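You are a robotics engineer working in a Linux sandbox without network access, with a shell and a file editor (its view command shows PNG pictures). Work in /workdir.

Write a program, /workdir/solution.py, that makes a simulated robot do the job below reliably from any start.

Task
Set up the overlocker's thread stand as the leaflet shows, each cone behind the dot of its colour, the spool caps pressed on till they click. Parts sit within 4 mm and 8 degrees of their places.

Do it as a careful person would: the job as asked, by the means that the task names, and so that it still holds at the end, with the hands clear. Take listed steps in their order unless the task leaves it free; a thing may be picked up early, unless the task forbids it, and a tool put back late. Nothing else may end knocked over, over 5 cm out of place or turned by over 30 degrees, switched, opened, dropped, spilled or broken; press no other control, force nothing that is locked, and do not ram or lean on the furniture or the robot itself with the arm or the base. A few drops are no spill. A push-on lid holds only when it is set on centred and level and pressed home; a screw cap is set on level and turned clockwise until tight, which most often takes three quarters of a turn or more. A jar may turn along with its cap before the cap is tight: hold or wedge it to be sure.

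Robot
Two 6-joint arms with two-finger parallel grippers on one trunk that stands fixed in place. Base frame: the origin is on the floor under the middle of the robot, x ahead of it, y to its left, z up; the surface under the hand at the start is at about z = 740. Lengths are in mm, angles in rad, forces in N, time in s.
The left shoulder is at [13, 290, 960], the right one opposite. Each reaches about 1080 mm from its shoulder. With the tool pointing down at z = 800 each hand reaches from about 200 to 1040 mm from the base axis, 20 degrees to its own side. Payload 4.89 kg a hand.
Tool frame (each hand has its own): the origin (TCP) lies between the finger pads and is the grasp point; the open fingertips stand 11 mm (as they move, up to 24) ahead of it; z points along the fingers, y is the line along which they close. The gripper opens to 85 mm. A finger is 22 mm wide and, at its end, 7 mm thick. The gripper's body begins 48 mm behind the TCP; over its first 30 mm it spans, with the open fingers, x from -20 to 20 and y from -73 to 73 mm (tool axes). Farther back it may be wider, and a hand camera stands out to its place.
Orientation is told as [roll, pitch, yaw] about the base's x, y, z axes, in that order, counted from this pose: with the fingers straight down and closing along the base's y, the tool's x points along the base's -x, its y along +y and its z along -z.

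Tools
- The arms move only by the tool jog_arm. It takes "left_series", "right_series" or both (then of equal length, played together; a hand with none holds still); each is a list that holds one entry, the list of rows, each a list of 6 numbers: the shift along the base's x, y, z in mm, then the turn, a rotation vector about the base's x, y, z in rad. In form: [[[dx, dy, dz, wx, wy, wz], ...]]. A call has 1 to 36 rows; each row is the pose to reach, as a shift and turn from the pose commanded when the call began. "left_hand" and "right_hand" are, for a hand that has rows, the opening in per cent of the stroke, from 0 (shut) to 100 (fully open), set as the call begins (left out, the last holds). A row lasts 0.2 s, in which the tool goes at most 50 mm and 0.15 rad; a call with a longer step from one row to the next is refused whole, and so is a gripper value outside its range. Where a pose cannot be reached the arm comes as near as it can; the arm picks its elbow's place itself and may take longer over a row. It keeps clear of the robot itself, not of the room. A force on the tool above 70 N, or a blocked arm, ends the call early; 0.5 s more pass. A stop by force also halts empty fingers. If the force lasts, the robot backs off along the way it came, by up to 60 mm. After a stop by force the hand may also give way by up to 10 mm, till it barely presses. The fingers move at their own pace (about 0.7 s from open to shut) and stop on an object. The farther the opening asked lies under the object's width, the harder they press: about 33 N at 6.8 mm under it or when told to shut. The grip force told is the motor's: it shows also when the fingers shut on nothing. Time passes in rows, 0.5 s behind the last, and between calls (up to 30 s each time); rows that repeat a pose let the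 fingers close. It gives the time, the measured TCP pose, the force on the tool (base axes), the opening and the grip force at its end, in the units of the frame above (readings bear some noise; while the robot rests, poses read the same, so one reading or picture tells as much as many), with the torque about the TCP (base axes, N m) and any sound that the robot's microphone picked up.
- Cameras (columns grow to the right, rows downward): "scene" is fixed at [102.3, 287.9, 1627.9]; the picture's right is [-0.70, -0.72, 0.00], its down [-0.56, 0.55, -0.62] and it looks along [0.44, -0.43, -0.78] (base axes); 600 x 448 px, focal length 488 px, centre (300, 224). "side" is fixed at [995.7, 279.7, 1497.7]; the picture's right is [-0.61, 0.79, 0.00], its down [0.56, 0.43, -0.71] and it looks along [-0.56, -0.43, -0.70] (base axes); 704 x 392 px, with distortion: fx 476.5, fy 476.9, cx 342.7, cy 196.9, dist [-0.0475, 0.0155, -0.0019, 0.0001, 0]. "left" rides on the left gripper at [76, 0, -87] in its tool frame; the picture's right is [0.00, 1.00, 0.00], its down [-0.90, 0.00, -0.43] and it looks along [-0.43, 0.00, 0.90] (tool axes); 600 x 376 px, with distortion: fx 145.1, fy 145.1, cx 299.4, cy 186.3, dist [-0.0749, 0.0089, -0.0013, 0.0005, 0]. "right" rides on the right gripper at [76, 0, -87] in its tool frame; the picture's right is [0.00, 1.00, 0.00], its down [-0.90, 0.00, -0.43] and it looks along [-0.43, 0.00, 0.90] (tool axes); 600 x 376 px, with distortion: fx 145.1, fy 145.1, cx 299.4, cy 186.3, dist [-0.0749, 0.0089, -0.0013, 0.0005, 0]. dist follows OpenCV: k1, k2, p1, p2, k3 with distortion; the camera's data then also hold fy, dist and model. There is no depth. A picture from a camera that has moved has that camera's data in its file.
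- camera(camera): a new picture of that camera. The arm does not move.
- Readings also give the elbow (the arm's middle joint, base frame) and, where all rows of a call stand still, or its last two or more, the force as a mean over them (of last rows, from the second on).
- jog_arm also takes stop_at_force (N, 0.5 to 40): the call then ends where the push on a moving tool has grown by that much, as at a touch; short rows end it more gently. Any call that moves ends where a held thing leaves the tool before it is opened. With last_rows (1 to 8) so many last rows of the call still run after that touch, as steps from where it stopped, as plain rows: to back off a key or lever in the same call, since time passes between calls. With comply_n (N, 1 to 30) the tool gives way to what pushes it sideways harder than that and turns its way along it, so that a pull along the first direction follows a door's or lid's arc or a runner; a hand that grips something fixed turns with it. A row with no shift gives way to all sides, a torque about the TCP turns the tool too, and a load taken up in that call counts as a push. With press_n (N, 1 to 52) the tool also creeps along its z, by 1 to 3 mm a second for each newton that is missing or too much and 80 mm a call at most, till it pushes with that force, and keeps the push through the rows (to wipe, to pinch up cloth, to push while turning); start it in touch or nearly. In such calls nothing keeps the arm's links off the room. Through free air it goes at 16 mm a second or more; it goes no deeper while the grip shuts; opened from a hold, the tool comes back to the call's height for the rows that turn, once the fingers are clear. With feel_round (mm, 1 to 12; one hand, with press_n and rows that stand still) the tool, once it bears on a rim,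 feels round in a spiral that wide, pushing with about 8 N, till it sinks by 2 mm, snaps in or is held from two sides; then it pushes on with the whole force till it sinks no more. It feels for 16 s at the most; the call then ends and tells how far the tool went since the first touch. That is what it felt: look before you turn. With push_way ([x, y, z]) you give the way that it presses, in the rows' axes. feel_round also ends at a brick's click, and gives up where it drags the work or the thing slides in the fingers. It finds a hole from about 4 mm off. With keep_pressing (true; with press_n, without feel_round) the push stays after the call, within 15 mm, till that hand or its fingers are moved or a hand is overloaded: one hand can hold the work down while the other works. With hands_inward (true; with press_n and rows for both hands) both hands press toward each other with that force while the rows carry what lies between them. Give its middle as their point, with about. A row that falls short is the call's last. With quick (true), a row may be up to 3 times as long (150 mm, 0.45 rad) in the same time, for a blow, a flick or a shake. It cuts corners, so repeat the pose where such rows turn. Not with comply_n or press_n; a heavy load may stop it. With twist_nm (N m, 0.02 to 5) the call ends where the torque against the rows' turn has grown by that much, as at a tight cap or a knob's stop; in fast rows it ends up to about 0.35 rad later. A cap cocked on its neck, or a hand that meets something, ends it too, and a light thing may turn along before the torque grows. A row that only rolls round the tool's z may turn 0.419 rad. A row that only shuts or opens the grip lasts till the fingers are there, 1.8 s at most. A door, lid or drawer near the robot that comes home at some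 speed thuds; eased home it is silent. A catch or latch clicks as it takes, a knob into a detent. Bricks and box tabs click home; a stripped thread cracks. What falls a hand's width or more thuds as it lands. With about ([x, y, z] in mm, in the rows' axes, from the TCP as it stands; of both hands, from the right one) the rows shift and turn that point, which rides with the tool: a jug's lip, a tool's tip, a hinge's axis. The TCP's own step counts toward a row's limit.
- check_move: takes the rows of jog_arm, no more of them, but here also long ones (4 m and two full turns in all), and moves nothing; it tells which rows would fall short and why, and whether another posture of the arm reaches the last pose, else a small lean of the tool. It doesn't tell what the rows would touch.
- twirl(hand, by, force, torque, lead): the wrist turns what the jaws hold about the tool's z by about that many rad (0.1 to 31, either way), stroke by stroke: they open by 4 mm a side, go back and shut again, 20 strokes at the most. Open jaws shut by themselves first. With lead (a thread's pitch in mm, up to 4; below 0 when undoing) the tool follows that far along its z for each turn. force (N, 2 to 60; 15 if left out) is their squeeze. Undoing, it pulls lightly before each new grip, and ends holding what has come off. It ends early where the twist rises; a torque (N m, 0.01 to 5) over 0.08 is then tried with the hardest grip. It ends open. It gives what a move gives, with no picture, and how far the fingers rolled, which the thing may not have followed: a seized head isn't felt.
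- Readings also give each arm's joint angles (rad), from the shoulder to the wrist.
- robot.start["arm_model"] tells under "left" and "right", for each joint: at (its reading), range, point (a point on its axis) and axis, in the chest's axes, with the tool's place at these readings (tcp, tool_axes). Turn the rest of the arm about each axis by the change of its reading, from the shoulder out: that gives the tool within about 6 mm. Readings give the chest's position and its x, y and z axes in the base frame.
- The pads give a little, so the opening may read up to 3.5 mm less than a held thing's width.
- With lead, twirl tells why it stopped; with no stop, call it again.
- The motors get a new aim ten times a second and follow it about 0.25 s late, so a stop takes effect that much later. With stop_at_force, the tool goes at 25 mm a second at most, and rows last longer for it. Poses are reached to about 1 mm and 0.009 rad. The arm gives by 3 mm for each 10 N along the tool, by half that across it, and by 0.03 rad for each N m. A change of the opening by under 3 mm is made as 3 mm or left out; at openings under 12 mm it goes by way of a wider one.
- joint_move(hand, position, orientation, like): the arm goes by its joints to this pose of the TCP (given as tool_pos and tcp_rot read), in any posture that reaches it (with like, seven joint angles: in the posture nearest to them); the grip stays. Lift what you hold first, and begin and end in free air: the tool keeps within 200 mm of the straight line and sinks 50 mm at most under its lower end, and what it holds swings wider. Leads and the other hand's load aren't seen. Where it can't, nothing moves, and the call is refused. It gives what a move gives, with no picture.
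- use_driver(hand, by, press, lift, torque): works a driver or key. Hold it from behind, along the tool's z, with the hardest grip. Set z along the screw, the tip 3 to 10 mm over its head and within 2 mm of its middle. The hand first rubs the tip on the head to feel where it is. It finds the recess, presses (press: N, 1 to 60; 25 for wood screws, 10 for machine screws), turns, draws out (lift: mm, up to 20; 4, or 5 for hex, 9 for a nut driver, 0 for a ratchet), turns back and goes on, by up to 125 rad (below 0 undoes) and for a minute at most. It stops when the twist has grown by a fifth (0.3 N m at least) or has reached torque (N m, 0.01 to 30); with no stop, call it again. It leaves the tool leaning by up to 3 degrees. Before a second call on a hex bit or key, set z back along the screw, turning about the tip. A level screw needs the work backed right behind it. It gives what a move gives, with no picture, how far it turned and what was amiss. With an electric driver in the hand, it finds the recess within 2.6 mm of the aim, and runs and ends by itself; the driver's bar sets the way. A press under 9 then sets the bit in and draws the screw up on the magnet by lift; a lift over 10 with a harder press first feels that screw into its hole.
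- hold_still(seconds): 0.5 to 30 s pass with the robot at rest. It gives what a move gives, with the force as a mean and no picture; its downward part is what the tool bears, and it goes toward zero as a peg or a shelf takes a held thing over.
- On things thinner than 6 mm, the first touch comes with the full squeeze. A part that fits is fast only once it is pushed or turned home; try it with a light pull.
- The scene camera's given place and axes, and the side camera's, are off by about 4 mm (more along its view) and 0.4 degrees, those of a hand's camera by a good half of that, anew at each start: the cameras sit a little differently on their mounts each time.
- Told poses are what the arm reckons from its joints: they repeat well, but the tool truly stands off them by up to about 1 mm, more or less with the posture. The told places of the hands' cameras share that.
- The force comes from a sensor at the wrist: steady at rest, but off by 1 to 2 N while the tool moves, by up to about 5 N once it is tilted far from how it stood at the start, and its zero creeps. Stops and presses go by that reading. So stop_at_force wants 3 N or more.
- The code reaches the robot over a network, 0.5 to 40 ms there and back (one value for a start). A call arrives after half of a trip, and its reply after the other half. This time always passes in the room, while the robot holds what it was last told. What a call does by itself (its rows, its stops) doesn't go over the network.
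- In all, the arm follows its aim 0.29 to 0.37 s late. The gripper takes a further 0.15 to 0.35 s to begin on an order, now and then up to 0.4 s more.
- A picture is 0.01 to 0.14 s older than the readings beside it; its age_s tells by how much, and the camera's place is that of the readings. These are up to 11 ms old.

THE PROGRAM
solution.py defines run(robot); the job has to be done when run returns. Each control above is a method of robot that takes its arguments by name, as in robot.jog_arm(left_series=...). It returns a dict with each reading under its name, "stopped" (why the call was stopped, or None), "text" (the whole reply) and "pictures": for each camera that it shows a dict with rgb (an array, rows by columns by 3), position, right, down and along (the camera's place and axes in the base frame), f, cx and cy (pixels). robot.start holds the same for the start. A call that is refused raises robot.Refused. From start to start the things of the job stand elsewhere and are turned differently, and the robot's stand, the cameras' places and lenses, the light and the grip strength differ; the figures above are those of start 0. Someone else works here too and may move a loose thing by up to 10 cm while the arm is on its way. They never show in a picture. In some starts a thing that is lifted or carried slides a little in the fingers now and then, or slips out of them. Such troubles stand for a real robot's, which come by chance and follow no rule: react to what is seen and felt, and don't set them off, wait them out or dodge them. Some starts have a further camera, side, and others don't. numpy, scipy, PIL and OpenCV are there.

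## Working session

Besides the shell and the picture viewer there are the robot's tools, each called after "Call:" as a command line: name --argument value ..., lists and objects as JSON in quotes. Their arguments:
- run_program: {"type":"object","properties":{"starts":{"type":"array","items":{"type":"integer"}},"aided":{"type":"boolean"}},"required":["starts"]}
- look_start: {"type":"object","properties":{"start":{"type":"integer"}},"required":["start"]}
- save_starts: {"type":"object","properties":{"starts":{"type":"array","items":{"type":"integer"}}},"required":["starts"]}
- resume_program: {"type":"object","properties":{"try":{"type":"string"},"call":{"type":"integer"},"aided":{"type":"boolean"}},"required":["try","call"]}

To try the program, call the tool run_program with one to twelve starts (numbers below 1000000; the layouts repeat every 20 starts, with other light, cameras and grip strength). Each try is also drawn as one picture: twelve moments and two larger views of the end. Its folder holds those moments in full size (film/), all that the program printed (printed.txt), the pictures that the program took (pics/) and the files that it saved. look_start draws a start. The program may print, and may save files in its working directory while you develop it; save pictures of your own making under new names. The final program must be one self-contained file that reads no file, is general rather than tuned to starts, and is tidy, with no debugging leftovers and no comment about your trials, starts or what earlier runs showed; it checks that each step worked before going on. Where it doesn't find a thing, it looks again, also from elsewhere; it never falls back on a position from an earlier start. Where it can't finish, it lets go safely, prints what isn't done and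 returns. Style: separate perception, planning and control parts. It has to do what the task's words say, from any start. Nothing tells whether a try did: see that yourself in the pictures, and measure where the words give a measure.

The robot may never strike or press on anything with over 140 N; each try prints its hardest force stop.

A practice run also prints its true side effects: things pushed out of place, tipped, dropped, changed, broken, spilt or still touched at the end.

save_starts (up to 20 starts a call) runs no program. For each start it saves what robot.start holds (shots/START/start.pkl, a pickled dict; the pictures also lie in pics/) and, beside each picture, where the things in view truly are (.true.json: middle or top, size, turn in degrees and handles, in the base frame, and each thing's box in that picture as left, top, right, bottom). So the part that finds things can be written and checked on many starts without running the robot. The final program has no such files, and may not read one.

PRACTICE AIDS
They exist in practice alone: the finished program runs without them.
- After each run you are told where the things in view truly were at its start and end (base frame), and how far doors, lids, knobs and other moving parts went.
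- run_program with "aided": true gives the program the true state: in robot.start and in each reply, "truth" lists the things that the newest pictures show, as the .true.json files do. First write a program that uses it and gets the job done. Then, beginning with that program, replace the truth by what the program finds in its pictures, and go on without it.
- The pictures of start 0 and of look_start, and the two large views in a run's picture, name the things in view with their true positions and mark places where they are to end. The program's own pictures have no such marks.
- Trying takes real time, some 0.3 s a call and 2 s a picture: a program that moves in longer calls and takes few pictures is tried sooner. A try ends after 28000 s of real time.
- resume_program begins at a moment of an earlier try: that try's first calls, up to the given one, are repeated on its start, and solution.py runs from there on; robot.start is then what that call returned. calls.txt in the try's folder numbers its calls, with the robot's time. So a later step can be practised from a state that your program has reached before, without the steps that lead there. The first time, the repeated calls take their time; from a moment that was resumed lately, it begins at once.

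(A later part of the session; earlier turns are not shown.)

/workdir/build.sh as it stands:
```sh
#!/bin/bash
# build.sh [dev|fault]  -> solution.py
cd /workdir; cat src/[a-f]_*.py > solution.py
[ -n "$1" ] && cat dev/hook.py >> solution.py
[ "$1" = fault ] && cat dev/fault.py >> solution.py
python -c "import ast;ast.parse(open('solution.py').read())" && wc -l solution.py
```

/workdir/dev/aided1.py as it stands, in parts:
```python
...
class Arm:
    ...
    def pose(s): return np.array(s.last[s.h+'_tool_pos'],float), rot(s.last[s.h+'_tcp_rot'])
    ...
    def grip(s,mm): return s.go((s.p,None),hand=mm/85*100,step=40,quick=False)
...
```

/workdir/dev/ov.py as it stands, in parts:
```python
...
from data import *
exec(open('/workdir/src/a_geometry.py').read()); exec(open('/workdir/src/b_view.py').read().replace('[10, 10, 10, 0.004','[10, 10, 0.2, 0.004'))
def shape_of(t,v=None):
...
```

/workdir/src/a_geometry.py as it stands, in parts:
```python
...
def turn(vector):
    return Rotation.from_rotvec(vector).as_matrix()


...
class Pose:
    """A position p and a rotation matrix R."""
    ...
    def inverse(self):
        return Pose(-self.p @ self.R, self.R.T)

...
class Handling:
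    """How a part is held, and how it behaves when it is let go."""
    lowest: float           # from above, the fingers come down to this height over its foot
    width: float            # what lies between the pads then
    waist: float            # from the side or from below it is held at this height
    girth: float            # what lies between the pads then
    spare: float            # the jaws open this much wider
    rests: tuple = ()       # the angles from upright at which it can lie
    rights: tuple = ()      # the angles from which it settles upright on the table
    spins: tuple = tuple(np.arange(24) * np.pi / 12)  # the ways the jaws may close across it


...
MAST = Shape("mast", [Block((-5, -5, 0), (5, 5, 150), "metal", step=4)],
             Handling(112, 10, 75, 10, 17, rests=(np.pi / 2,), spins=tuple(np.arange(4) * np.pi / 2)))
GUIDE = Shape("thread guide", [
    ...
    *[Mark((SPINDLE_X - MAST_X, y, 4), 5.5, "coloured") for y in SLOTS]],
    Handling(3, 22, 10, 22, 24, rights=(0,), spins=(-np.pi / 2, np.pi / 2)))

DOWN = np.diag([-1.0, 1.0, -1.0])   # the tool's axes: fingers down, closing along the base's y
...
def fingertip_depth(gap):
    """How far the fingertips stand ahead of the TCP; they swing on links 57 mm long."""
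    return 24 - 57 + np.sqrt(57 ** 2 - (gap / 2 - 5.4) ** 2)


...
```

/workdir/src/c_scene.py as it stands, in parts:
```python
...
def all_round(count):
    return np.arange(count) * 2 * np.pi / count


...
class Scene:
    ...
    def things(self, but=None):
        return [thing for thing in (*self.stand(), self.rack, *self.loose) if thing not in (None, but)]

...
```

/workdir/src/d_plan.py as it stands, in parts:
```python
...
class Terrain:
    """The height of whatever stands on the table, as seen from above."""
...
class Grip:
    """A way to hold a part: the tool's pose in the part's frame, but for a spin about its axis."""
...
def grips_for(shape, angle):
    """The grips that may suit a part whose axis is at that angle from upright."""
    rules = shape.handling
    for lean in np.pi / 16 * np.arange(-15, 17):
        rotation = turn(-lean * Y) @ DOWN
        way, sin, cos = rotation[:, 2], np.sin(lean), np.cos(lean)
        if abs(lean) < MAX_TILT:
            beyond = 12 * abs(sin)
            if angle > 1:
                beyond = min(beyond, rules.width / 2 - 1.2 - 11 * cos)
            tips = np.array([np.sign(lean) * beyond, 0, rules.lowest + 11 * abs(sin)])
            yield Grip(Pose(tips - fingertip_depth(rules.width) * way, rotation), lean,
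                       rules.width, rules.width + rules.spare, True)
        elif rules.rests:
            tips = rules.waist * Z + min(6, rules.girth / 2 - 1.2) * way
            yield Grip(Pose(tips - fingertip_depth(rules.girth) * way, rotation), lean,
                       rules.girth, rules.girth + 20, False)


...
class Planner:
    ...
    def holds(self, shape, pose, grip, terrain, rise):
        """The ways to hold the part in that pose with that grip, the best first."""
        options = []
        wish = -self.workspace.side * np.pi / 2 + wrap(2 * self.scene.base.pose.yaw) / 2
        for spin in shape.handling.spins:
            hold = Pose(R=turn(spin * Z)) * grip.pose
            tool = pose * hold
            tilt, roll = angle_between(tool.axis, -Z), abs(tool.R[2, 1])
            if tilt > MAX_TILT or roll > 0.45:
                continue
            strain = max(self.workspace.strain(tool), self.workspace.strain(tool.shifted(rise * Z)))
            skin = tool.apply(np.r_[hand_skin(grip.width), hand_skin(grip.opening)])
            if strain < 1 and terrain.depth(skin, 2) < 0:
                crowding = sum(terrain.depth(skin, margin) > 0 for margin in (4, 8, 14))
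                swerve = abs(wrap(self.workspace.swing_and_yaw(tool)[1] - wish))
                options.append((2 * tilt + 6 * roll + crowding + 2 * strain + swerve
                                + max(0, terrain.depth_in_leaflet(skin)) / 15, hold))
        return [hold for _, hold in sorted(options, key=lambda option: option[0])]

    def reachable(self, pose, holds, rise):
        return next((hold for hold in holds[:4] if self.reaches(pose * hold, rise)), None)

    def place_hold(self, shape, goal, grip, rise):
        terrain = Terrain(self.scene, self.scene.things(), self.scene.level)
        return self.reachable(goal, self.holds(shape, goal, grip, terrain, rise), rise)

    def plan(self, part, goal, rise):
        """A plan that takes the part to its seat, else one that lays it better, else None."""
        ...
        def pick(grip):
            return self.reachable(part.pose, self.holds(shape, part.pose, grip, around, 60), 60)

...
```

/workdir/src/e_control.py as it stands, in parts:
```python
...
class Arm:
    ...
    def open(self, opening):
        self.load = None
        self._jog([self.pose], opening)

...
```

```bash
cd /workdir; cat src/e_control.py dev/hook.py
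```

```text
# ======================================================================================
# Control
# ======================================================================================

class Mishap(Exception):
    """Something did not go as planned."""


class Dropped(Mishap):
    """The part has left the fingers."""


class Arm:
    """One arm with its gripper and camera."""

    def __init__(self, robot, name):
        self.robot, self.name = robot, name
        self.side = 1 if name == "left" else -1
        root = np.add(robot.start["arm_model"][name]["point"][0], robot.start["chest position"])
        self.workspace = Workspace(root, self.side)
        self.mount = Pose()
        self.load = None    # the held part, with its pose in the tool frame
        self.width = 0      # of the held part
        self.snapped = False
        self._note(robot.start)

    def _note(self, reply):
        self.snapped |= "snap" in reply.get("text", "")
        if self.name + "_tool_pos" in reply:
            rotation = Rotation.from_euler("xyz", reply[self.name + "_tcp_rot"]).as_matrix()
            self.pose = Pose(reply[self.name + "_tool_pos"], rotation @ DOWN)
            self.gap = float(reply[self.name + "_finger_gap"])
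        if self.load and (self.gap < self.width - 4 or "left the tool" in (reply.get("stopped") or "")):
            name, self.load = self.load.shape.name, None
            raise Dropped(f"the {name} slipped out of the {self.name} hand")

    def _series(self, poses):
        rows = [[*map(float, pose.p - self.pose.p), *map(float, self.pose.turn_to(pose))] for pose in poses]
        return {self.name + "_series": [rows]}

    def _jog(self, poses, opening=None, **options):
        if opening is not None:
            options[self.name + "_hand"] = float(np.clip(opening / 0.85, 0, 100))
        try:
            reply = self.robot.jog_arm(**self._series(poses), **options)
        except self.robot.Refused as refusal:
            raise Mishap(f"a move was refused: {refusal}") from refusal
        self._note(reply)
        return reply["stopped"]

    def held(self):
        """The held part as it stands in the room."""
        return self.load and Thing(self.load.shape, self.pose * self.load.pose)

    def body(self, opening=None):
        """Points on the hand and on its load, in the tool frame."""
        skins = [hand_skin(round(gap)) for gap in (self.gap, opening) if gap is not None]
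        return np.concatenate(skins + ([self.load.skin()] if self.load else []))

    def look(self):
        reply = self.robot.camera(camera=self.name)
        self._note(reply)
        return View(reply["pictures"][self.name], self.pose, self.gap, self.mount)

    def pause(self, seconds):
        self._note(self.robot.hold_still(seconds=seconds))

    def reaches(self, pose, rise=0):
        """Whether the arm gets to the pose, to that much above it and a little to either side."""
        aside = 6 * unit((pose.p - self.workspace.root) * [1, 1, 0])
        above = pose.shifted(rise * Z)
        poses = self.workspace.between(self.pose, above, 300, 0.8)[1:]
        first = len(poses)
        poses += [above.shifted(aside), above.shifted(-aside), pose.shifted(-aside), pose.shifted(aside)]
        text = self.robot.check_move(**self._series(poses))["text"]
        return all(int(row) < first for row in re.findall(r"\d+", text.split("(")[0])) and "no clear" not in text

    def move(self, path, opening=None, step=30):
        """Goes through the poses in free air."""
        rows = []
        for start, end in zip([self.pose, *path], path):
            count = max(np.linalg.norm(end.p - start.p) / step, np.linalg.norm(start.turn_to(end)) / 0.14)
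            if count > 0.003:
                rows += [start.toward(end, share) for share in np.linspace(0, 1, int(count) + 2)[1:]]
        rows.append(path[-1])
        for first in range(0, len(rows), 36):
            batch = rows[first:first + 36]
            stopped = self._jog(batch, opening)
            if stopped:
                raise Mishap(f"the {self.name} arm was stopped: {stopped}")
        if np.linalg.norm(self.pose.p - path[-1].p) > 8:
            raise Mishap(f"the {self.name} arm fell short")

    def rise(self, height, step=30):
        self.move([self.pose.shifted(height * Z)], step=step)

    def aim(self, pose, point=np.zeros(3), tolerance=0.5):
        """Brings a point of the tool frame exactly to where it is in that pose.

        The joints ignore very short moves, so each correction takes a run-up.
        """
        run_up = 8 * turn(self.workspace.bearing(pose) * Z) @ [0.6, 0.8, 0.4]
        for _ in range(3):
            miss = pose.apply(point) - self.pose.apply(point)
            if np.linalg.norm(miss[:2]) < tolerance and abs(miss[2]) < 3:
                return
            self.move([pose.shifted(run_up), pose.shifted(run_up), pose])

    def lower(self, distance, force, step=5.0):
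        """Goes straight down till the push has grown by the force; tells whether it did."""
        depths = np.linspace(0, distance, min(36, int(distance / step) + 1) + 1)[1:]
        return self._jog([self.pose.shifted(-depth * Z) for depth in depths], stop_at_force=force) is not None

    def open(self, opening):
        self.load = None
        self._jog([self.pose], opening)

    def shut(self):
        self._jog([self.pose], 0)
        return self.gap


# ---- dev hook ----
import pickle, time, traceback, collections
_OUT=open('log.txt','w'); _PICS=[]; _S=dict(job=None,truth=[],clock=0,taps=0); _ERR=[]
def _log(*a): print('%.1f'%_S['clock'],*a,file=_OUT,flush=True)
np.set_printoptions(precision=1,suppress=True,linewidth=220)
def _fmt(x):
    if isinstance(x,Thing): return '%s@%s ax%s s%.2f'%(x.shape.name,x.centre,np.round(x.pose.axis*100).astype(int),x.score)+_vs(x)
    if isinstance(x,Pose): return 'P%s z%s y%s'%(x.p,np.round(x.axis*100).astype(int),np.round(x.R[:,1]*100).astype(int))
    if isinstance(x,Plan): return 'Plan lean %.2f above %s spot %s'%(x.grip.lean,x.grip.from_above,x.spot and _fmt(x.spot))
    if isinstance(x,(list,tuple)): return '['+', '.join(map(_fmt,x))+']'
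    if isinstance(x,(View,Planner,Terrain)): return type(x).__name__
    if isinstance(x,(Shape,Arm)): return x.name
    if isinstance(x,float): return '%.2f'%x
    return str(x)
def _vs(x):
    n=x.shape.name; n={'base':'thread stand base','mast':'square mast'}.get(n,'overlocker cone' if n.endswith(' cone') else n)
    c=x.pose.apply([-19,0,10]) if x.shape is GUIDE else x.centre
    T=[t for t in _S['truth'] if t['name']==n]
    if not T: return ''
    t=min(T,key=lambda t:np.linalg.norm(c-t['centre'])); return ' (err %s tilt %s)'%(c-t['centre'],t['tilt'])
def _trace(cls,name,args=True):
    f=getattr(cls,name) if cls else globals()[name]
    def g(*a,**k):
        t0=time.process_time()
        try: r=f(*a,**k)
        except Mishap as e: _log('  !',name,e); raise
        _log(name,_fmt(a[1:] if cls else a[:2]) if args else '','->',_fmt(r),'cpu%.1f'%(time.process_time()-t0)); return r
    if cls: setattr(cls,name,g)
    else: globals()[name]=g
for n in ('measure','hunt','check_seated','slide_home','look_for_base','relocate_base','set_down','pick','attempt'): _trace(Job,n)
_trace(Planner,'plan',False); _trace(Scene,'find_stray',False); _trace(None,'measure_load'); _trace(None,'calibrate'); _trace(None,'read_dots',False)
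def _after(cls,name,fn):
    f=getattr(cls,name)
    def g(s,*a,**k):
        r=f(s,*a,**k); fn(s,r,*a); return r
    setattr(cls,name,g)
_after(Scene,'take_stock',lambda s,r,v:[_log('  stock',_fmt(t)) for t in s.things()[1:]])
_after(Scene,'follow_base',lambda s,r,*a:_log('follow_base',r,_fmt(s.base)))
def _sh(s,r,step,level):
    if not r: _S['taps']+=1; _ERR.append(step.shape.name)
    if s.arm.load: _log('  short %.1f'%(s.arm.held().pose.p[2]-level),_fmt(s.arm.held()))
_after(Job,'slide_home',_sh)
class _Robot:
    def __init__(s,r): s.r=r; s.start=r.start; s.Refused=r.Refused; s.n=0
    def __getattr__(s,name):
        def call(**k):
            if name=='jog_arm': k=_fault(s,k)
            r=getattr(s.r,name)(**k); s.n+=1
            _S['clock']=r.get('clock',_S['clock']); _S['truth']=r.get('truth',[]) or _S['truth']
            h='left' if 'left_series' in k else 'right'
            extra=[l for l in r['text'].split('\n') if not l.startswith(('clock','left_','right_','chest')) and 'joints allow' not in l]
            if name=='jog_arm': _log('   jog',h[0],len(k[h+'_series'][0]),r[h+'_tool_pos'],r[h+'_tcp_rot'],'F',r[h+'_wrist_force'],'gap',r[h+'_finger_gap'],extra or '')
            elif name=='check_move' and 'every' not in r['text']: _log('   check',r['text'][:230])
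            elif name=='camera':
                a=getattr(_S['job'],k['camera']); p=dict(r['pictures'][k['camera']]); p['rgb']=cv2.imencode('.png',np.asarray(p['rgb']))[1]
                _PICS.append(dict(pic=p,h=a.name,pose=(a.pose.p,a.pose.R),gap=a.gap,mount=(a.mount.p,a.mount.R),truth=r.get('truth'),clock=_S['clock'],tag=str(len(_PICS)),
                    things=[(t.shape.name,t.pose.p,t.pose.R) for t in (_S['job'].scene.things() if _S['job'].scene else [])+([a.held()] if a.load else [])]))
                _log('   pic',len(_PICS)-1)
            return r
        return call
def _fault(s,k): return k
def run(robot):
    t0=time.process_time(); r=_Robot(robot); _S['job']=job=Job(r)
    try: job.run()
    except Exception: traceback.print_exc(); _log(traceback.format_exc())
    finally:
        pickle.dump(_PICS,open('data.pkl','wb'))
        print('done %d/18 clock %.0f cpu %.0f calls %d pics %d taps %s'%(sum(s.done for s in job.steps),_S['clock'],time.process_time()-t0,r.n,len(_PICS),dict(collections.Counter(_ERR))))
```

```bash
cd /workdir; cat src/f_job.py
```

```text
# ======================================================================================
# Job
# ======================================================================================

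ATTEMPTS = 9        # at one step
TOUCH = 6           # the force that counts as a touch
# Where a part is tried, across and along the jaws, if it does not go in where it is aimed.
TAPS = ([(0, 0)],
        [(0, 0), (1.6, 0), (-1.6, 0), (0.8, 1.4), (-0.8, -1.4), (-0.8, 1.4), (0.8, -1.4)],
        [(3.2, 0), (-3.2, 0), (2.4, 1.4), (-2.4, -1.4), (2.4, -1.4), (-2.4, 1.4), (0, 2.8), (0, -2.8)],
        [(0, 0), (4.8, 0), (-4.8, 0), (4, 1.4), (-4, -1.4), (4, -1.4), (-4, 1.4), (6.4, 0), (-6.4, 0)])


@dataclass(eq=False)
class Step:
    """One part's way onto the stand."""
    shape: Shape
    seat: Pose              # on the base
    entry: float            # how far it slides in or on
    needs: "Step" = None    # what it goes on
    done: bool = False

    def __str__(self):
        return f"{self.shape.name} at {self.seat.p[1]:+.0f} mm along the base"


def steps_for(base, dots):
    """The leaflet's steps; each row is filled from the end that is far from its parts."""
    foot = BASE_HEIGHT - HOLE_DEPTH
    top = foot + SPINDLE.height
    layers = [([SPINDLE] * 4, foot, HOLE_DEPTH, 1), ([HOLDER] * 4, BASE_HEIGHT, top - BASE_HEIGHT, -1),
              ([CONES[dot] for dot in dots], BASE_HEIGHT + 4, top - BASE_HEIGHT - 4, 1),
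              ([CAP] * 4, top - 14, 14, -1)]
    steps, below = [], [None] * 4
    for shapes, height, entry, side in layers:
        below = [Step(shape, Pose((SPINDLE_X, y, height)), entry, needs)
                 for shape, y, needs in zip(shapes, SLOTS, below)]
        steps += sorted(below, key=lambda step: side * (base.pose * step.seat).p[1])
    mast = Step(MAST, Pose((MAST_X, 0, foot)), HOLE_DEPTH)
    return [*steps, mast, Step(GUIDE, Pose((MAST_X, 0, foot + MAST.height - 16)), 16, mast)]


class Job:
    def __init__(self, robot):
        self.left, self.right = Arm(robot, "left"), Arm(robot, "right")
        self.arm = None     # the one at work; the other is parked
        self.scene = None
        self.steps = []

    # ---- Getting about ----

    def travel(self, pose, opening=None):
        arm, scene = self.arm, self.scene
        terrain = Terrain(scene, scene.things(), scene.level + (BASE_HEIGHT + 2 if arm.load else 70))
        arm.move(arm.workspace.route(arm.pose, pose, arm.body(opening), terrain, bool(arm.load)), opening)

    def look_at(self, point, distance, yaw=None, tilt=0, opening=None):
        arm, scene = self.arm, self.scene
        yaw = -arm.side * np.pi / 2 if yaw is None else yaw
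        terrain = Terrain(scene, scene.things(), scene.level + (160 if arm.load else 30))
        poses = arm.workspace.viewpoints(np.array(point), distance, yaw, tilt, terrain, round(opening or arm.gap))
        pose = next((pose for pose in poses[:8] if arm.reaches(pose)), None)
        if pose is None:
            raise Mishap("no viewpoint is in reach")
        self.travel(pose, opening)
        return arm.look()

    def park(self):
        if self.arm:
            x, y, z = self.scene.home
            self.travel(Pose((np.clip(x - 50, 420, 550), y + 430 * self.arm.side, z + 300), DOWN))
            self.arm = None

    def use(self, arm):
        if arm is not self.arm:
            self.park()
            self.arm = arm

    def arm_for(self, point):
        return self.left if point[1] > self.scene.base.pose.p[1] - 60 else self.right

    # ---- Getting to know the table ----

    def look_for_base(self):
        views = []
        for x, y in ((520, 0), (740, 0), (380, 0), (620, 200), (620, -200)):
            for arm in (self.left, self.right) if y >= 0 else (self.right, self.left):
                lookout = Pose((x, y + 280 * arm.side, TABLE_LEVEL + 320), DOWN)
                arm.move([arm.pose.at_height(lookout.p[2]), lookout], 85)
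                views.append(arm.look())
            base = find_base(views[-2:], (x + 40, y), (320, 400), base_shape(), TABLE_LEVEL + MAT_THICKNESS)
            if base:
                return base
        raise Mishap("the base was not found")

    def survey(self, arm):
        """Pictures of that arm's side of the table."""
        self.use(arm)
        x, y, z = self.scene.home
        return [self.look_at((x + ahead, y + aside * arm.side, z), 300, 0, opening=85)
                for ahead, aside in ((-120, 340), (20, 280), (-110, 120))]

    def calibrate_camera(self, arm):
        """Finds how the camera really sits, from views of the base from several sides."""
        self.use(arm)
        across = -arm.side * np.pi / 2
        for _ in range(3):
            top = self.scene.base.pose.apply(BASE_HEIGHT * Z)
            views = [self.look_at(top, distance, yaw, tilt) for distance, yaw, tilt in (
                (270, -across, 0), (240, 0, 0.5), (240, across, 0.5), (190, across, 0))]
            base, mount = calibrate(self.scene.base, views)
            if base.score > 0.65:
                self.scene.base, arm.mount = base, mount
                return views
            self.relocate_base()
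        raise Mishap(f"the {arm.name} camera could not be calibrated")

    def relocate_base(self):
        for ahead in (0, -80, 60):
            view = self.look_at(self.scene.base.pose.p + ahead * X, 300, 0)
            if self.scene.find_moved_base([view]):
                return
        raise Mishap("the base was not found again")

    def get_to_know_table(self):
        scene = self.scene = Scene(self.look_for_base())
        self.use(self.left)
        views = {arm: self.survey(arm) for arm in (self.right, self.left)}
        scene.take_stock(views[self.right] + views[self.left])
        for arm in (self.right, self.left):
            base_views = self.calibrate_camera(arm)
            for view in views[arm]:
                view.camera = view.told * arm.mount
        dots = read_dots(scene.base, base_views)
        scene.base.shape, scene.level = base_shape(dots), scene.base.pose.p[2]
        scene.rack, scene.loose = None, []
        scene.take_stock(views[self.right] + views[self.left])
        self.steps = steps_for(scene.base, dots)

    def open_seats(self, shape):
        """The seats that a part of that shape could have fallen into."""
        def alike(other):
            return other is shape or (other in CONES.values() and shape in CONES.values())
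        return [self.scene.base.pose * step.seat for step in self.steps
                if alike(step.shape) and not step.done and (not step.needs or step.needs.done)]

    def hunt(self, shape, near):
        """Looks for a part that is not where it should be: first near the point, then all over."""
        scene = self.scene
        x, y, z = scene.home
        near = np.array([np.clip(near[0], x - 200, x + 110), near[1], z])
        self.use(self.arm_for(near))
        views = [self.look_at(near + shift, 230, yaw, opening=85) for shift, yaw in (
            ((0, 60 * self.arm.side, 0), 0), ((30, -70 * self.arm.side, 0), 0), ((-70, 0, 0), 0))]
        if not scene.follow_base(views):
            scene.find_moved_base(views)
        part = scene.find_stray(shape, views, near[:2], (170, 220), self.open_seats(shape))
        if part is None or part.score < SURE:
            for arm in (self.arm, self.left if self.arm is self.right else self.right):
                middle = (x - 20, y + 310 * arm.side)
                other = scene.find_stray(shape, self.survey(arm), middle, (300, 370), self.open_seats(shape))
                part = max(filter(None, (part, other)), key=lambda thing: thing.score, default=None)
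                if part and part.score > SURE:
                    break
        if part is None:
            raise Mishap(f"no {shape.name} was found")
        scene.loose.append(part)
        return part

    # ---- Picking ----

    def choose(self, step):
        """The part for the step: one that has fallen, else the farthest from the base."""
        def merit(part):
            return part.distance(self.scene.base) + 1000 * (part.pose.axis[2] < 0.8 or self.is_seated(part, step))
        parts = [thing for thing in self.scene.loose if thing.shape is step.shape]
        return max(parts, key=merit) if parts else self.hunt(step.shape, self.scene.base.pose.p)

    def is_seated(self, part, step):
        seat = self.scene.base.pose * step.seat
        turned = 0 if part.shape is not GUIDE else abs(wrap(part.pose.yaw - seat.yaw))
        return (np.linalg.norm(part.pose.p - seat.p) < 3.5
                and max(turned, angle_between(part.pose.axis, Z)) < 0.1)

    def measure(self, part, views, slack):
        """Updates the part's pose from the views, unless the newest shows that it has gone."""
        others = self.scene.things(but=part)
        seen = refine(part, views[-1:], (slack, slack, 0.7, 0.02, 0.02, 0.05), others)
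        if seen.score < 0.25 or seen.distance(part) > 2 * slack:
            return False
        settled = self.scene.settle(seen, views, others, self.open_seats(part.shape))
        part.pose, part.score = settled.pose, settled.score
        return part.score > PLAUSIBLE

    def close_in(self, part):
        """Looks at the part from straight above, hunting for it if it is no longer there."""
        for _ in range(3):
            if self.arm is None or abs(part.centre[1] - self.scene.base.pose.p[1]) > 60:
                self.use(self.arm_for(part.centre))
            opening = part.shape.handling.width + part.shape.handling.spare
            view = self.look_at(part.centre, 150 + part.shape.height / 2, opening=opening)
            if self.measure(part, [view], 4):
                return part, view
            self.scene.loose.remove(part)
            part = self.hunt(part.shape, part.centre)
        raise Mishap(f"the {part.shape.name} is not where it was seen")

    def pick(self, part, plan, view):
        arm, grip = self.arm, plan.grip
        tips = (part.pose * plan.pick).apply(fingertip_depth(grip.opening) * Z)
        reach = part.skin()[:, 2].max() if part.shape is not GUIDE else part.centre[2] + 10
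        hover = max(40, reach - tips[2] + 20)
        self.travel((part.pose * plan.pick).shifted(hover * Z), grip.opening)
        views = [view, arm.look()]
        if not self.measure(part, views, 1.5):
            raise Mishap(f"the {part.shape.name} has moved")
        target = part.pose * plan.pick
        arm.aim(target.shifted(hover * Z), tolerance=0.7)
        if arm.lower(arm.pose.p[2] - target.p[2], TOUCH):
            if arm.pose.p[2] > target.p[2] + 4:
                raise Mishap(f"the fingers met something over the {part.shape.name}")
            arm.rise(2)
        if not self.measure(part, [*views, arm.look()], 1.5):
            raise Mishap(f"the {part.shape.name} has moved")
        before = arm.pose.inverse() * part.pose
        if not -3.5 < arm.shut() - grip.width < 2:
            raise Mishap(f"the jaws shut to {arm.gap:.0f} mm on the {part.shape.name}")
        self.scene.loose.remove(part)
        arm.load, arm.width = Thing(part.shape, squared(before, plan.pick.inverse())), arm.gap
        arm.rise(self.way_out(part), step=12)

    def way_out(self, part):
        """How far straight up the part must go to be free of whatever it stands in or on."""
        terrain = Terrain(self.scene, self.scene.things(), self.scene.level)
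        return max(0, terrain.depth(part.skin(), 2)) + 15

    # ---- Placing ----

    def hover_over(self, step, plan):
        """Carries the load over its seat and measures both; gives the part's pose when seated."""
        arm, scene = self.arm, self.scene
        for _ in range(4):
            seated = scene.base.pose * step.seat * plan.place * plan.grip.pose.inverse()
            seated = seated * Pose(R=(plan.pick * plan.grip.pose.inverse()).R.T)
            self.travel((seated * arm.load.pose.inverse()).shifted((step.entry + HOVER + 8) * Z))
            view, before = arm.look(), scene.base.pose
            pads = arm.pose.apply(12 * Z)
            arm.load.pose = arm.pose.inverse() * measure_load(view, arm.held(), scene.things(), pads).pose
            if scene.follow_base([view], arm.held()):
                return scene.base.pose * before.inverse() * seated
            self.relocate_base()
        raise Mishap("the base does not stay put")

    def insert(self, step, plan):
        """Lowers the load into its seat, feeling round for it if need be."""
        arm = self.arm
        for taps in TAPS:
            seated = self.hover_over(step, plan)
            tool = seated * arm.load.pose.inverse()
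            along = unit(tool.R[:, 1] * [1, 1, 0])
            for a, b in taps:
                offset = a * np.cross(along, Z) + b * along
                arm.aim(tool.shifted(offset + (step.entry + 8) * Z), arm.load.pose.p)
                if self.slide_home(step, seated.p[2]):
                    return
                arm.rise(seated.p[2] + step.entry + 8 - arm.held().pose.p[2])
        raise Mishap(f"the {step.shape.name} does not go into its seat")

    def slide_home(self, step, level):
        arm = self.arm

        def short():
            return arm.held().pose.p[2] - level

        arm.lower(short() + 10, TOUCH)
        if 4 < short() < step.entry - 6 and step.shape is not CAP:
            arm.lower(short() + 4, 2 * TOUCH, step=3)
        if short() > min(step.entry / 2 + 1, 12):
            return False
        if step.shape is CAP:
            for force in (25, 35):
                if not arm.snapped:
                    arm.lower(16, force, step=1)
            return arm.snapped
        return True

    def let_go(self, opening, top):
        """Opens the jaws and lifts them over that height."""
        arm = self.arm
        arm.open(opening)
        arm.rise(max(20, top + 45 - arm.pose.p[2]))

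    def set_down(self, hold, spot, opening):
        arm = self.arm
        self.travel((spot * hold).shifted(25 * Z))
        arm.lower(35, TOUCH / 2, step=3)
        part = arm.held()
        self.scene.loose.append(part)
        self.let_go(opening, part.skin()[:, 2].max())

    def check_seated(self, step):
        """Whether the part shows in its seat, from where the hand is or from another side."""
        scene = self.scene
        for yaw in (None, 0):
            seat = scene.base.pose * step.seat
            view = self.arm.look() if yaw is None else self.look_at(seat.p + 60 * Z, 200, yaw)
            part = refine(Thing(step.shape, seat), [view], (1, 1, 1.5, 0.01, 0.01, 0.02), scene.things())
            if part.score > PLAUSIBLE and self.is_seated(part, step):
                return True
        return False

    # ---- The steps ----

    def attempt(self, step):
        """Takes a part to its seat, or at least into a better pose."""
        part, view = self.close_in(self.choose(step))
        if self.is_seated(part, step) and step.shape is not CAP:
            self.scene.loose.remove(part)
            return True
        arm, scene = self.arm, self.scene
        planner = Planner(scene, arm.workspace, arm.reaches)
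        part.pose = facing_down(part, scene.base.pose)
        plan = planner.plan(part, scene.base.pose * step.seat, step.entry + HOVER + 15)
        if plan is None:
            raise Mishap(f"no grip suits the {part.shape.name}")
        self.pick(part, plan, view)
        if plan.spot:
            self.set_down(plan.place, plan.spot, plan.grip.opening)
            return False
        arm.snapped = False
        try:
            self.insert(step, plan)
        except Dropped:
            if not (arm.snapped and step.shape is CAP):
                raise
        except Mishap:
            self.put_aside(planner, plan)
            raise
        seat = scene.base.pose * step.seat
        self.let_go(plan.grip.opening, seat.p[2] + max(step.shape.height, step.entry))
        if self.check_seated(step):
            return True
        self.hunt(step.shape, seat.p)
        return False

    def put_aside(self, planner, plan):
        arm, scene = self.arm, self.scene
        shape = arm.load.shape
        arm.rise(self.way_out(arm.held()))
        terrain = Terrain(scene, scene.things(), scene.level)
        for angle in (*shape.handling.rests[:1], 0) if not shape.handling.rights else (0,):
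            landing = planner.landing(shape, plan.grip, angle, arm.pose.p, terrain)
            if landing:
                self.set_down(*landing, plan.grip.opening)
                return

    def free_hand(self):
        """Lowers what the hand still holds till it touches, lets go and lifts the hand."""
        arm = self.arm
        if arm is None:
            return
        if arm.load:
            arm.lower(170, TOUCH)
        arm.open(min(85, arm.gap + 22) if arm.gap > 5 else 45)
        arm.rise(max(10, self.scene.level + 150 - arm.pose.p[2]))

    def carry_out(self, step):
        lost_at = None
        for _ in range(ATTEMPTS):
            try:
                if lost_at is not None:
                    point, lost_at = lost_at, None
                    self.hunt(step.shape, point)
                if self.attempt(step):
                    step.done = True
                    self.scene.fitted.append((step.shape, step.seat))
                    return
            except Mishap as mishap:
                print(f"{step}: {mishap}")
                if isinstance(mishap, Dropped):
                    lost_at = self.arm.pose.p
                with contextlib.suppress(Mishap):
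                    self.free_hand()

    def run(self):
        try:
            self.get_to_know_table()
        except Mishap as mishap:
            print(f"Not done: the whole stand, because {mishap}")
            return
        for step in self.steps:
            if step.needs is None or step.needs.done:
                self.carry_out(step)
        with contextlib.suppress(Mishap):
            self.park()
        for step in self.steps:
            if not step.done:
                print(f"Not done: {step}")


def facing_down(part, base):
    """The part's pose, a round one spun so that its x points downward or, upright, as the base's."""
    if not part.shape.round:
        return part.pose
    axis = part.pose.axis
    wish = base.R[:, 0] if abs(axis[2]) > 0.995 else -Z
    x = unit(wish - (wish @ axis) * axis)
    return Pose(part.pose.p, np.c_[x, np.cross(axis, x), axis])


def squared(measured, planned):
    """A part's pose in the tool frame once the pads have centred and aligned it."""
    pads = 12 * Z
    error = measured * planned.inverse()
    pitch = turn(Pose().turn_to(error) * Y)
    return Pose((error.apply(pads) - pitch @ pads) * [1, 0, 1], pitch) * planned


def run(robot):
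    Job(robot).run()
```

```bash
cd /workdir; python - <<'EOF'
import re
def sub(f,a,b,n=1):
    s=open(f).read(); assert s.count(a)>=1,(f,a); open(f,'w').write(s.replace(a,b) if n==0 else s.replace(a,b,n))
sub('src/f_job.py','''            seated = scene.base.pose * step.seat * plan.place * plan.grip.pose.inverse()
            seated = seated * Pose(R=(plan.pick * plan.grip.pose.inverse()).R.T)
''','''            seated = scene.base.pose * step.seat * plan.place * plan.pick.inverse()
''')
sub('src/a_geometry.py','''    spins: tuple = tuple(np.arange(24) * np.pi / 12)  # the ways the jaws may close across it
''','''    symmetry: int = 24      # so many spins about its axis leave it the same
    sides: tuple = (0,)     # the different ways in which the jaws may close across it
''')
sub('src/a_geometry.py','spins=tuple(np.arange(4) * np.pi / 2)','symmetry=4')
sub('src/a_geometry.py','spins=(-np.pi / 2, np.pi / 2)','symmetry=1, sides=(-np.pi / 2, np.pi / 2)')
sub('src/d_plan.py','''    for lean in np.pi / 16 * np.arange(-15, 17):
        rotation = turn(-lean * Y) @ DOWN
        way, sin, cos = rotation[:, 2], np.sin(lean), np.cos(lean)
''','''    for lean, side in itertools.product(np.pi / 16 * np.arange(-15, 17), rules.sides):
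        rotation, spin = turn(-lean * Y) @ DOWN, Pose(R=turn(side * Z))
        way, sin, cos = rotation[:, 2], np.sin(lean), np.cos(lean)
''')
sub('src/d_plan.py','yield Grip(Pose(tips - fingertip_depth(rules.width) * way, rotation), lean,','yield Grip(spin * Pose(tips - fingertip_depth(rules.width) * way, rotation), lean,')
sub('src/d_plan.py','yield Grip(Pose(tips - fingertip_depth(rules.girth) * way, rotation), lean,','yield Grip(spin * Pose(tips - fingertip_depth(rules.girth) * way, rotation), lean,')
sub('src/d_plan.py','for spin in shape.handling.spins:','for spin in all_round(shape.handling.symmetry):')
sub('src/d_plan.py','''    def place_hold(self, shape, goal, grip, rise):
        terrain = Terrain(self.scene, self.scene.things(), self.scene.level)
        return self.reachable(goal, self.holds(shape, goal, grip, terrain, rise), rise)

''','')
EOF
./build.sh dev
```

```text
1680 solution.py
```

Call:
run_program --starts '[0]' --aided true

```text
start 0: the program ran to its end; ended at 920 s after 648 calls; force stops 0; side effects: none; picture: runs/011_start0/film.png
truly, at the start (base frame, mm): thread stand base middle [545.0, -140.0, 761.0], turned -90.0 degrees; spindle middle [595.0, 225.0, 797.0], turned -90.0 degrees; cone holder middle [338.0, -417.0, 762.0], turned -74.0 degrees; overlocker cone middle [395.0, 70.0, 782.0], turned -90.0 degrees; spindle middle [595.0, 180.0, 797.0], turned -90.0 degrees; cone holder middle [450.0, -508.0, 762.0], turned 163.0 degrees; overlocker cone middle [485.0, 150.0, 782.0], turned -90.0 degrees; spindle middle [595.0, 135.0, 797.0], turned -90.0 degrees; cone holder middle [636.0, -490.0, 762.0], turned 180.0 degrees; overlocker cone middle [495.0, 60.0, 782.0], turned -90.0 degrees; spindle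 middle [595.0, 90.0, 797.0], turned -90.0 degrees; cone holder middle [442.0, -374.0, 762.0], turned -170.0 degrees; overlocker cone middle [395.0, 160.0, 782.0], turned -90.0 degrees; square mast middle [595.0, 45.0, 824.0], turned -90.0 degrees; thread guide middle [401.0, -140.0, 759.0], turned -90.0 degrees; spool cap middle [550.0, -340.0, 760.0], turned -90.0 degrees
truly, at the end (base frame, mm): thread stand base middle [552.0, -141.0, 761.0], turned -93.0 degrees; spindle middle [539.0, -236.0, 803.0], turned -103.0 degrees; cone holder middle [542.0, -173.0, 786.0], turned -71.0 degrees; overlocker cone middle [551.0, -45.0, 810.0], turned -97.0 degrees; spindle middle [542.0, -172.0, 803.0], turned -82.0 degrees; cone holder middle [550.0, -45.0, 786.0], turned 174.0 degrees; overlocker cone middle [546.0, -108.0, 810.0], turned -92.0 degrees; spindle middle [546.0, -109.0, 803.0], turned -94.0 degrees; cone holder middle [546.0, -108.0, 786.0], turned -109.0 degrees; overlocker cone middle [543.0, -173.0, 810.0], turned -92.0 degrees; spindle middle [550.0, -45.0, 803.0], turned -84.0 degrees; cone holder middle [539.0, -236.0, 786.0], turned -148.0 degrees; overlocker cone middle [539.0, -236.0, 810.0], turned -89.0 degrees; square mast middle [580.0, 121.0, 824.0], turned -89.0 degrees; thread guide middle [401.0, -140.0, 759.0], turned -90.0 degrees; spool cap middle [539.0, -236.0, 848.0], turned -99.0 degrees
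cone holder at +96 mm along the base: the cone holder has moved
mast at +0 mm along the base: the mast is not where it was seen
mast at +0 mm along the base: the mast is not where it was seen
mast at +0 mm along the base: the mast has moved
mast at +0 mm along the base: the mast has moved
mast at +0 mm along the base: the mast has moved
mast at +0 mm along the base: the mast has moved
mast at +0 mm along the base: the mast has moved
mast at +0 mm along the base: the mast has moved
mast at +0 mm along the base: the mast has moved
Not done: mast at +0 mm along the base
Not done: thread guide at +0 mm along the base
done 16/18 clock 920 cpu 88 calls 648 pics 149 taps {'red cone': 21, 'yellow cone': 2}
```

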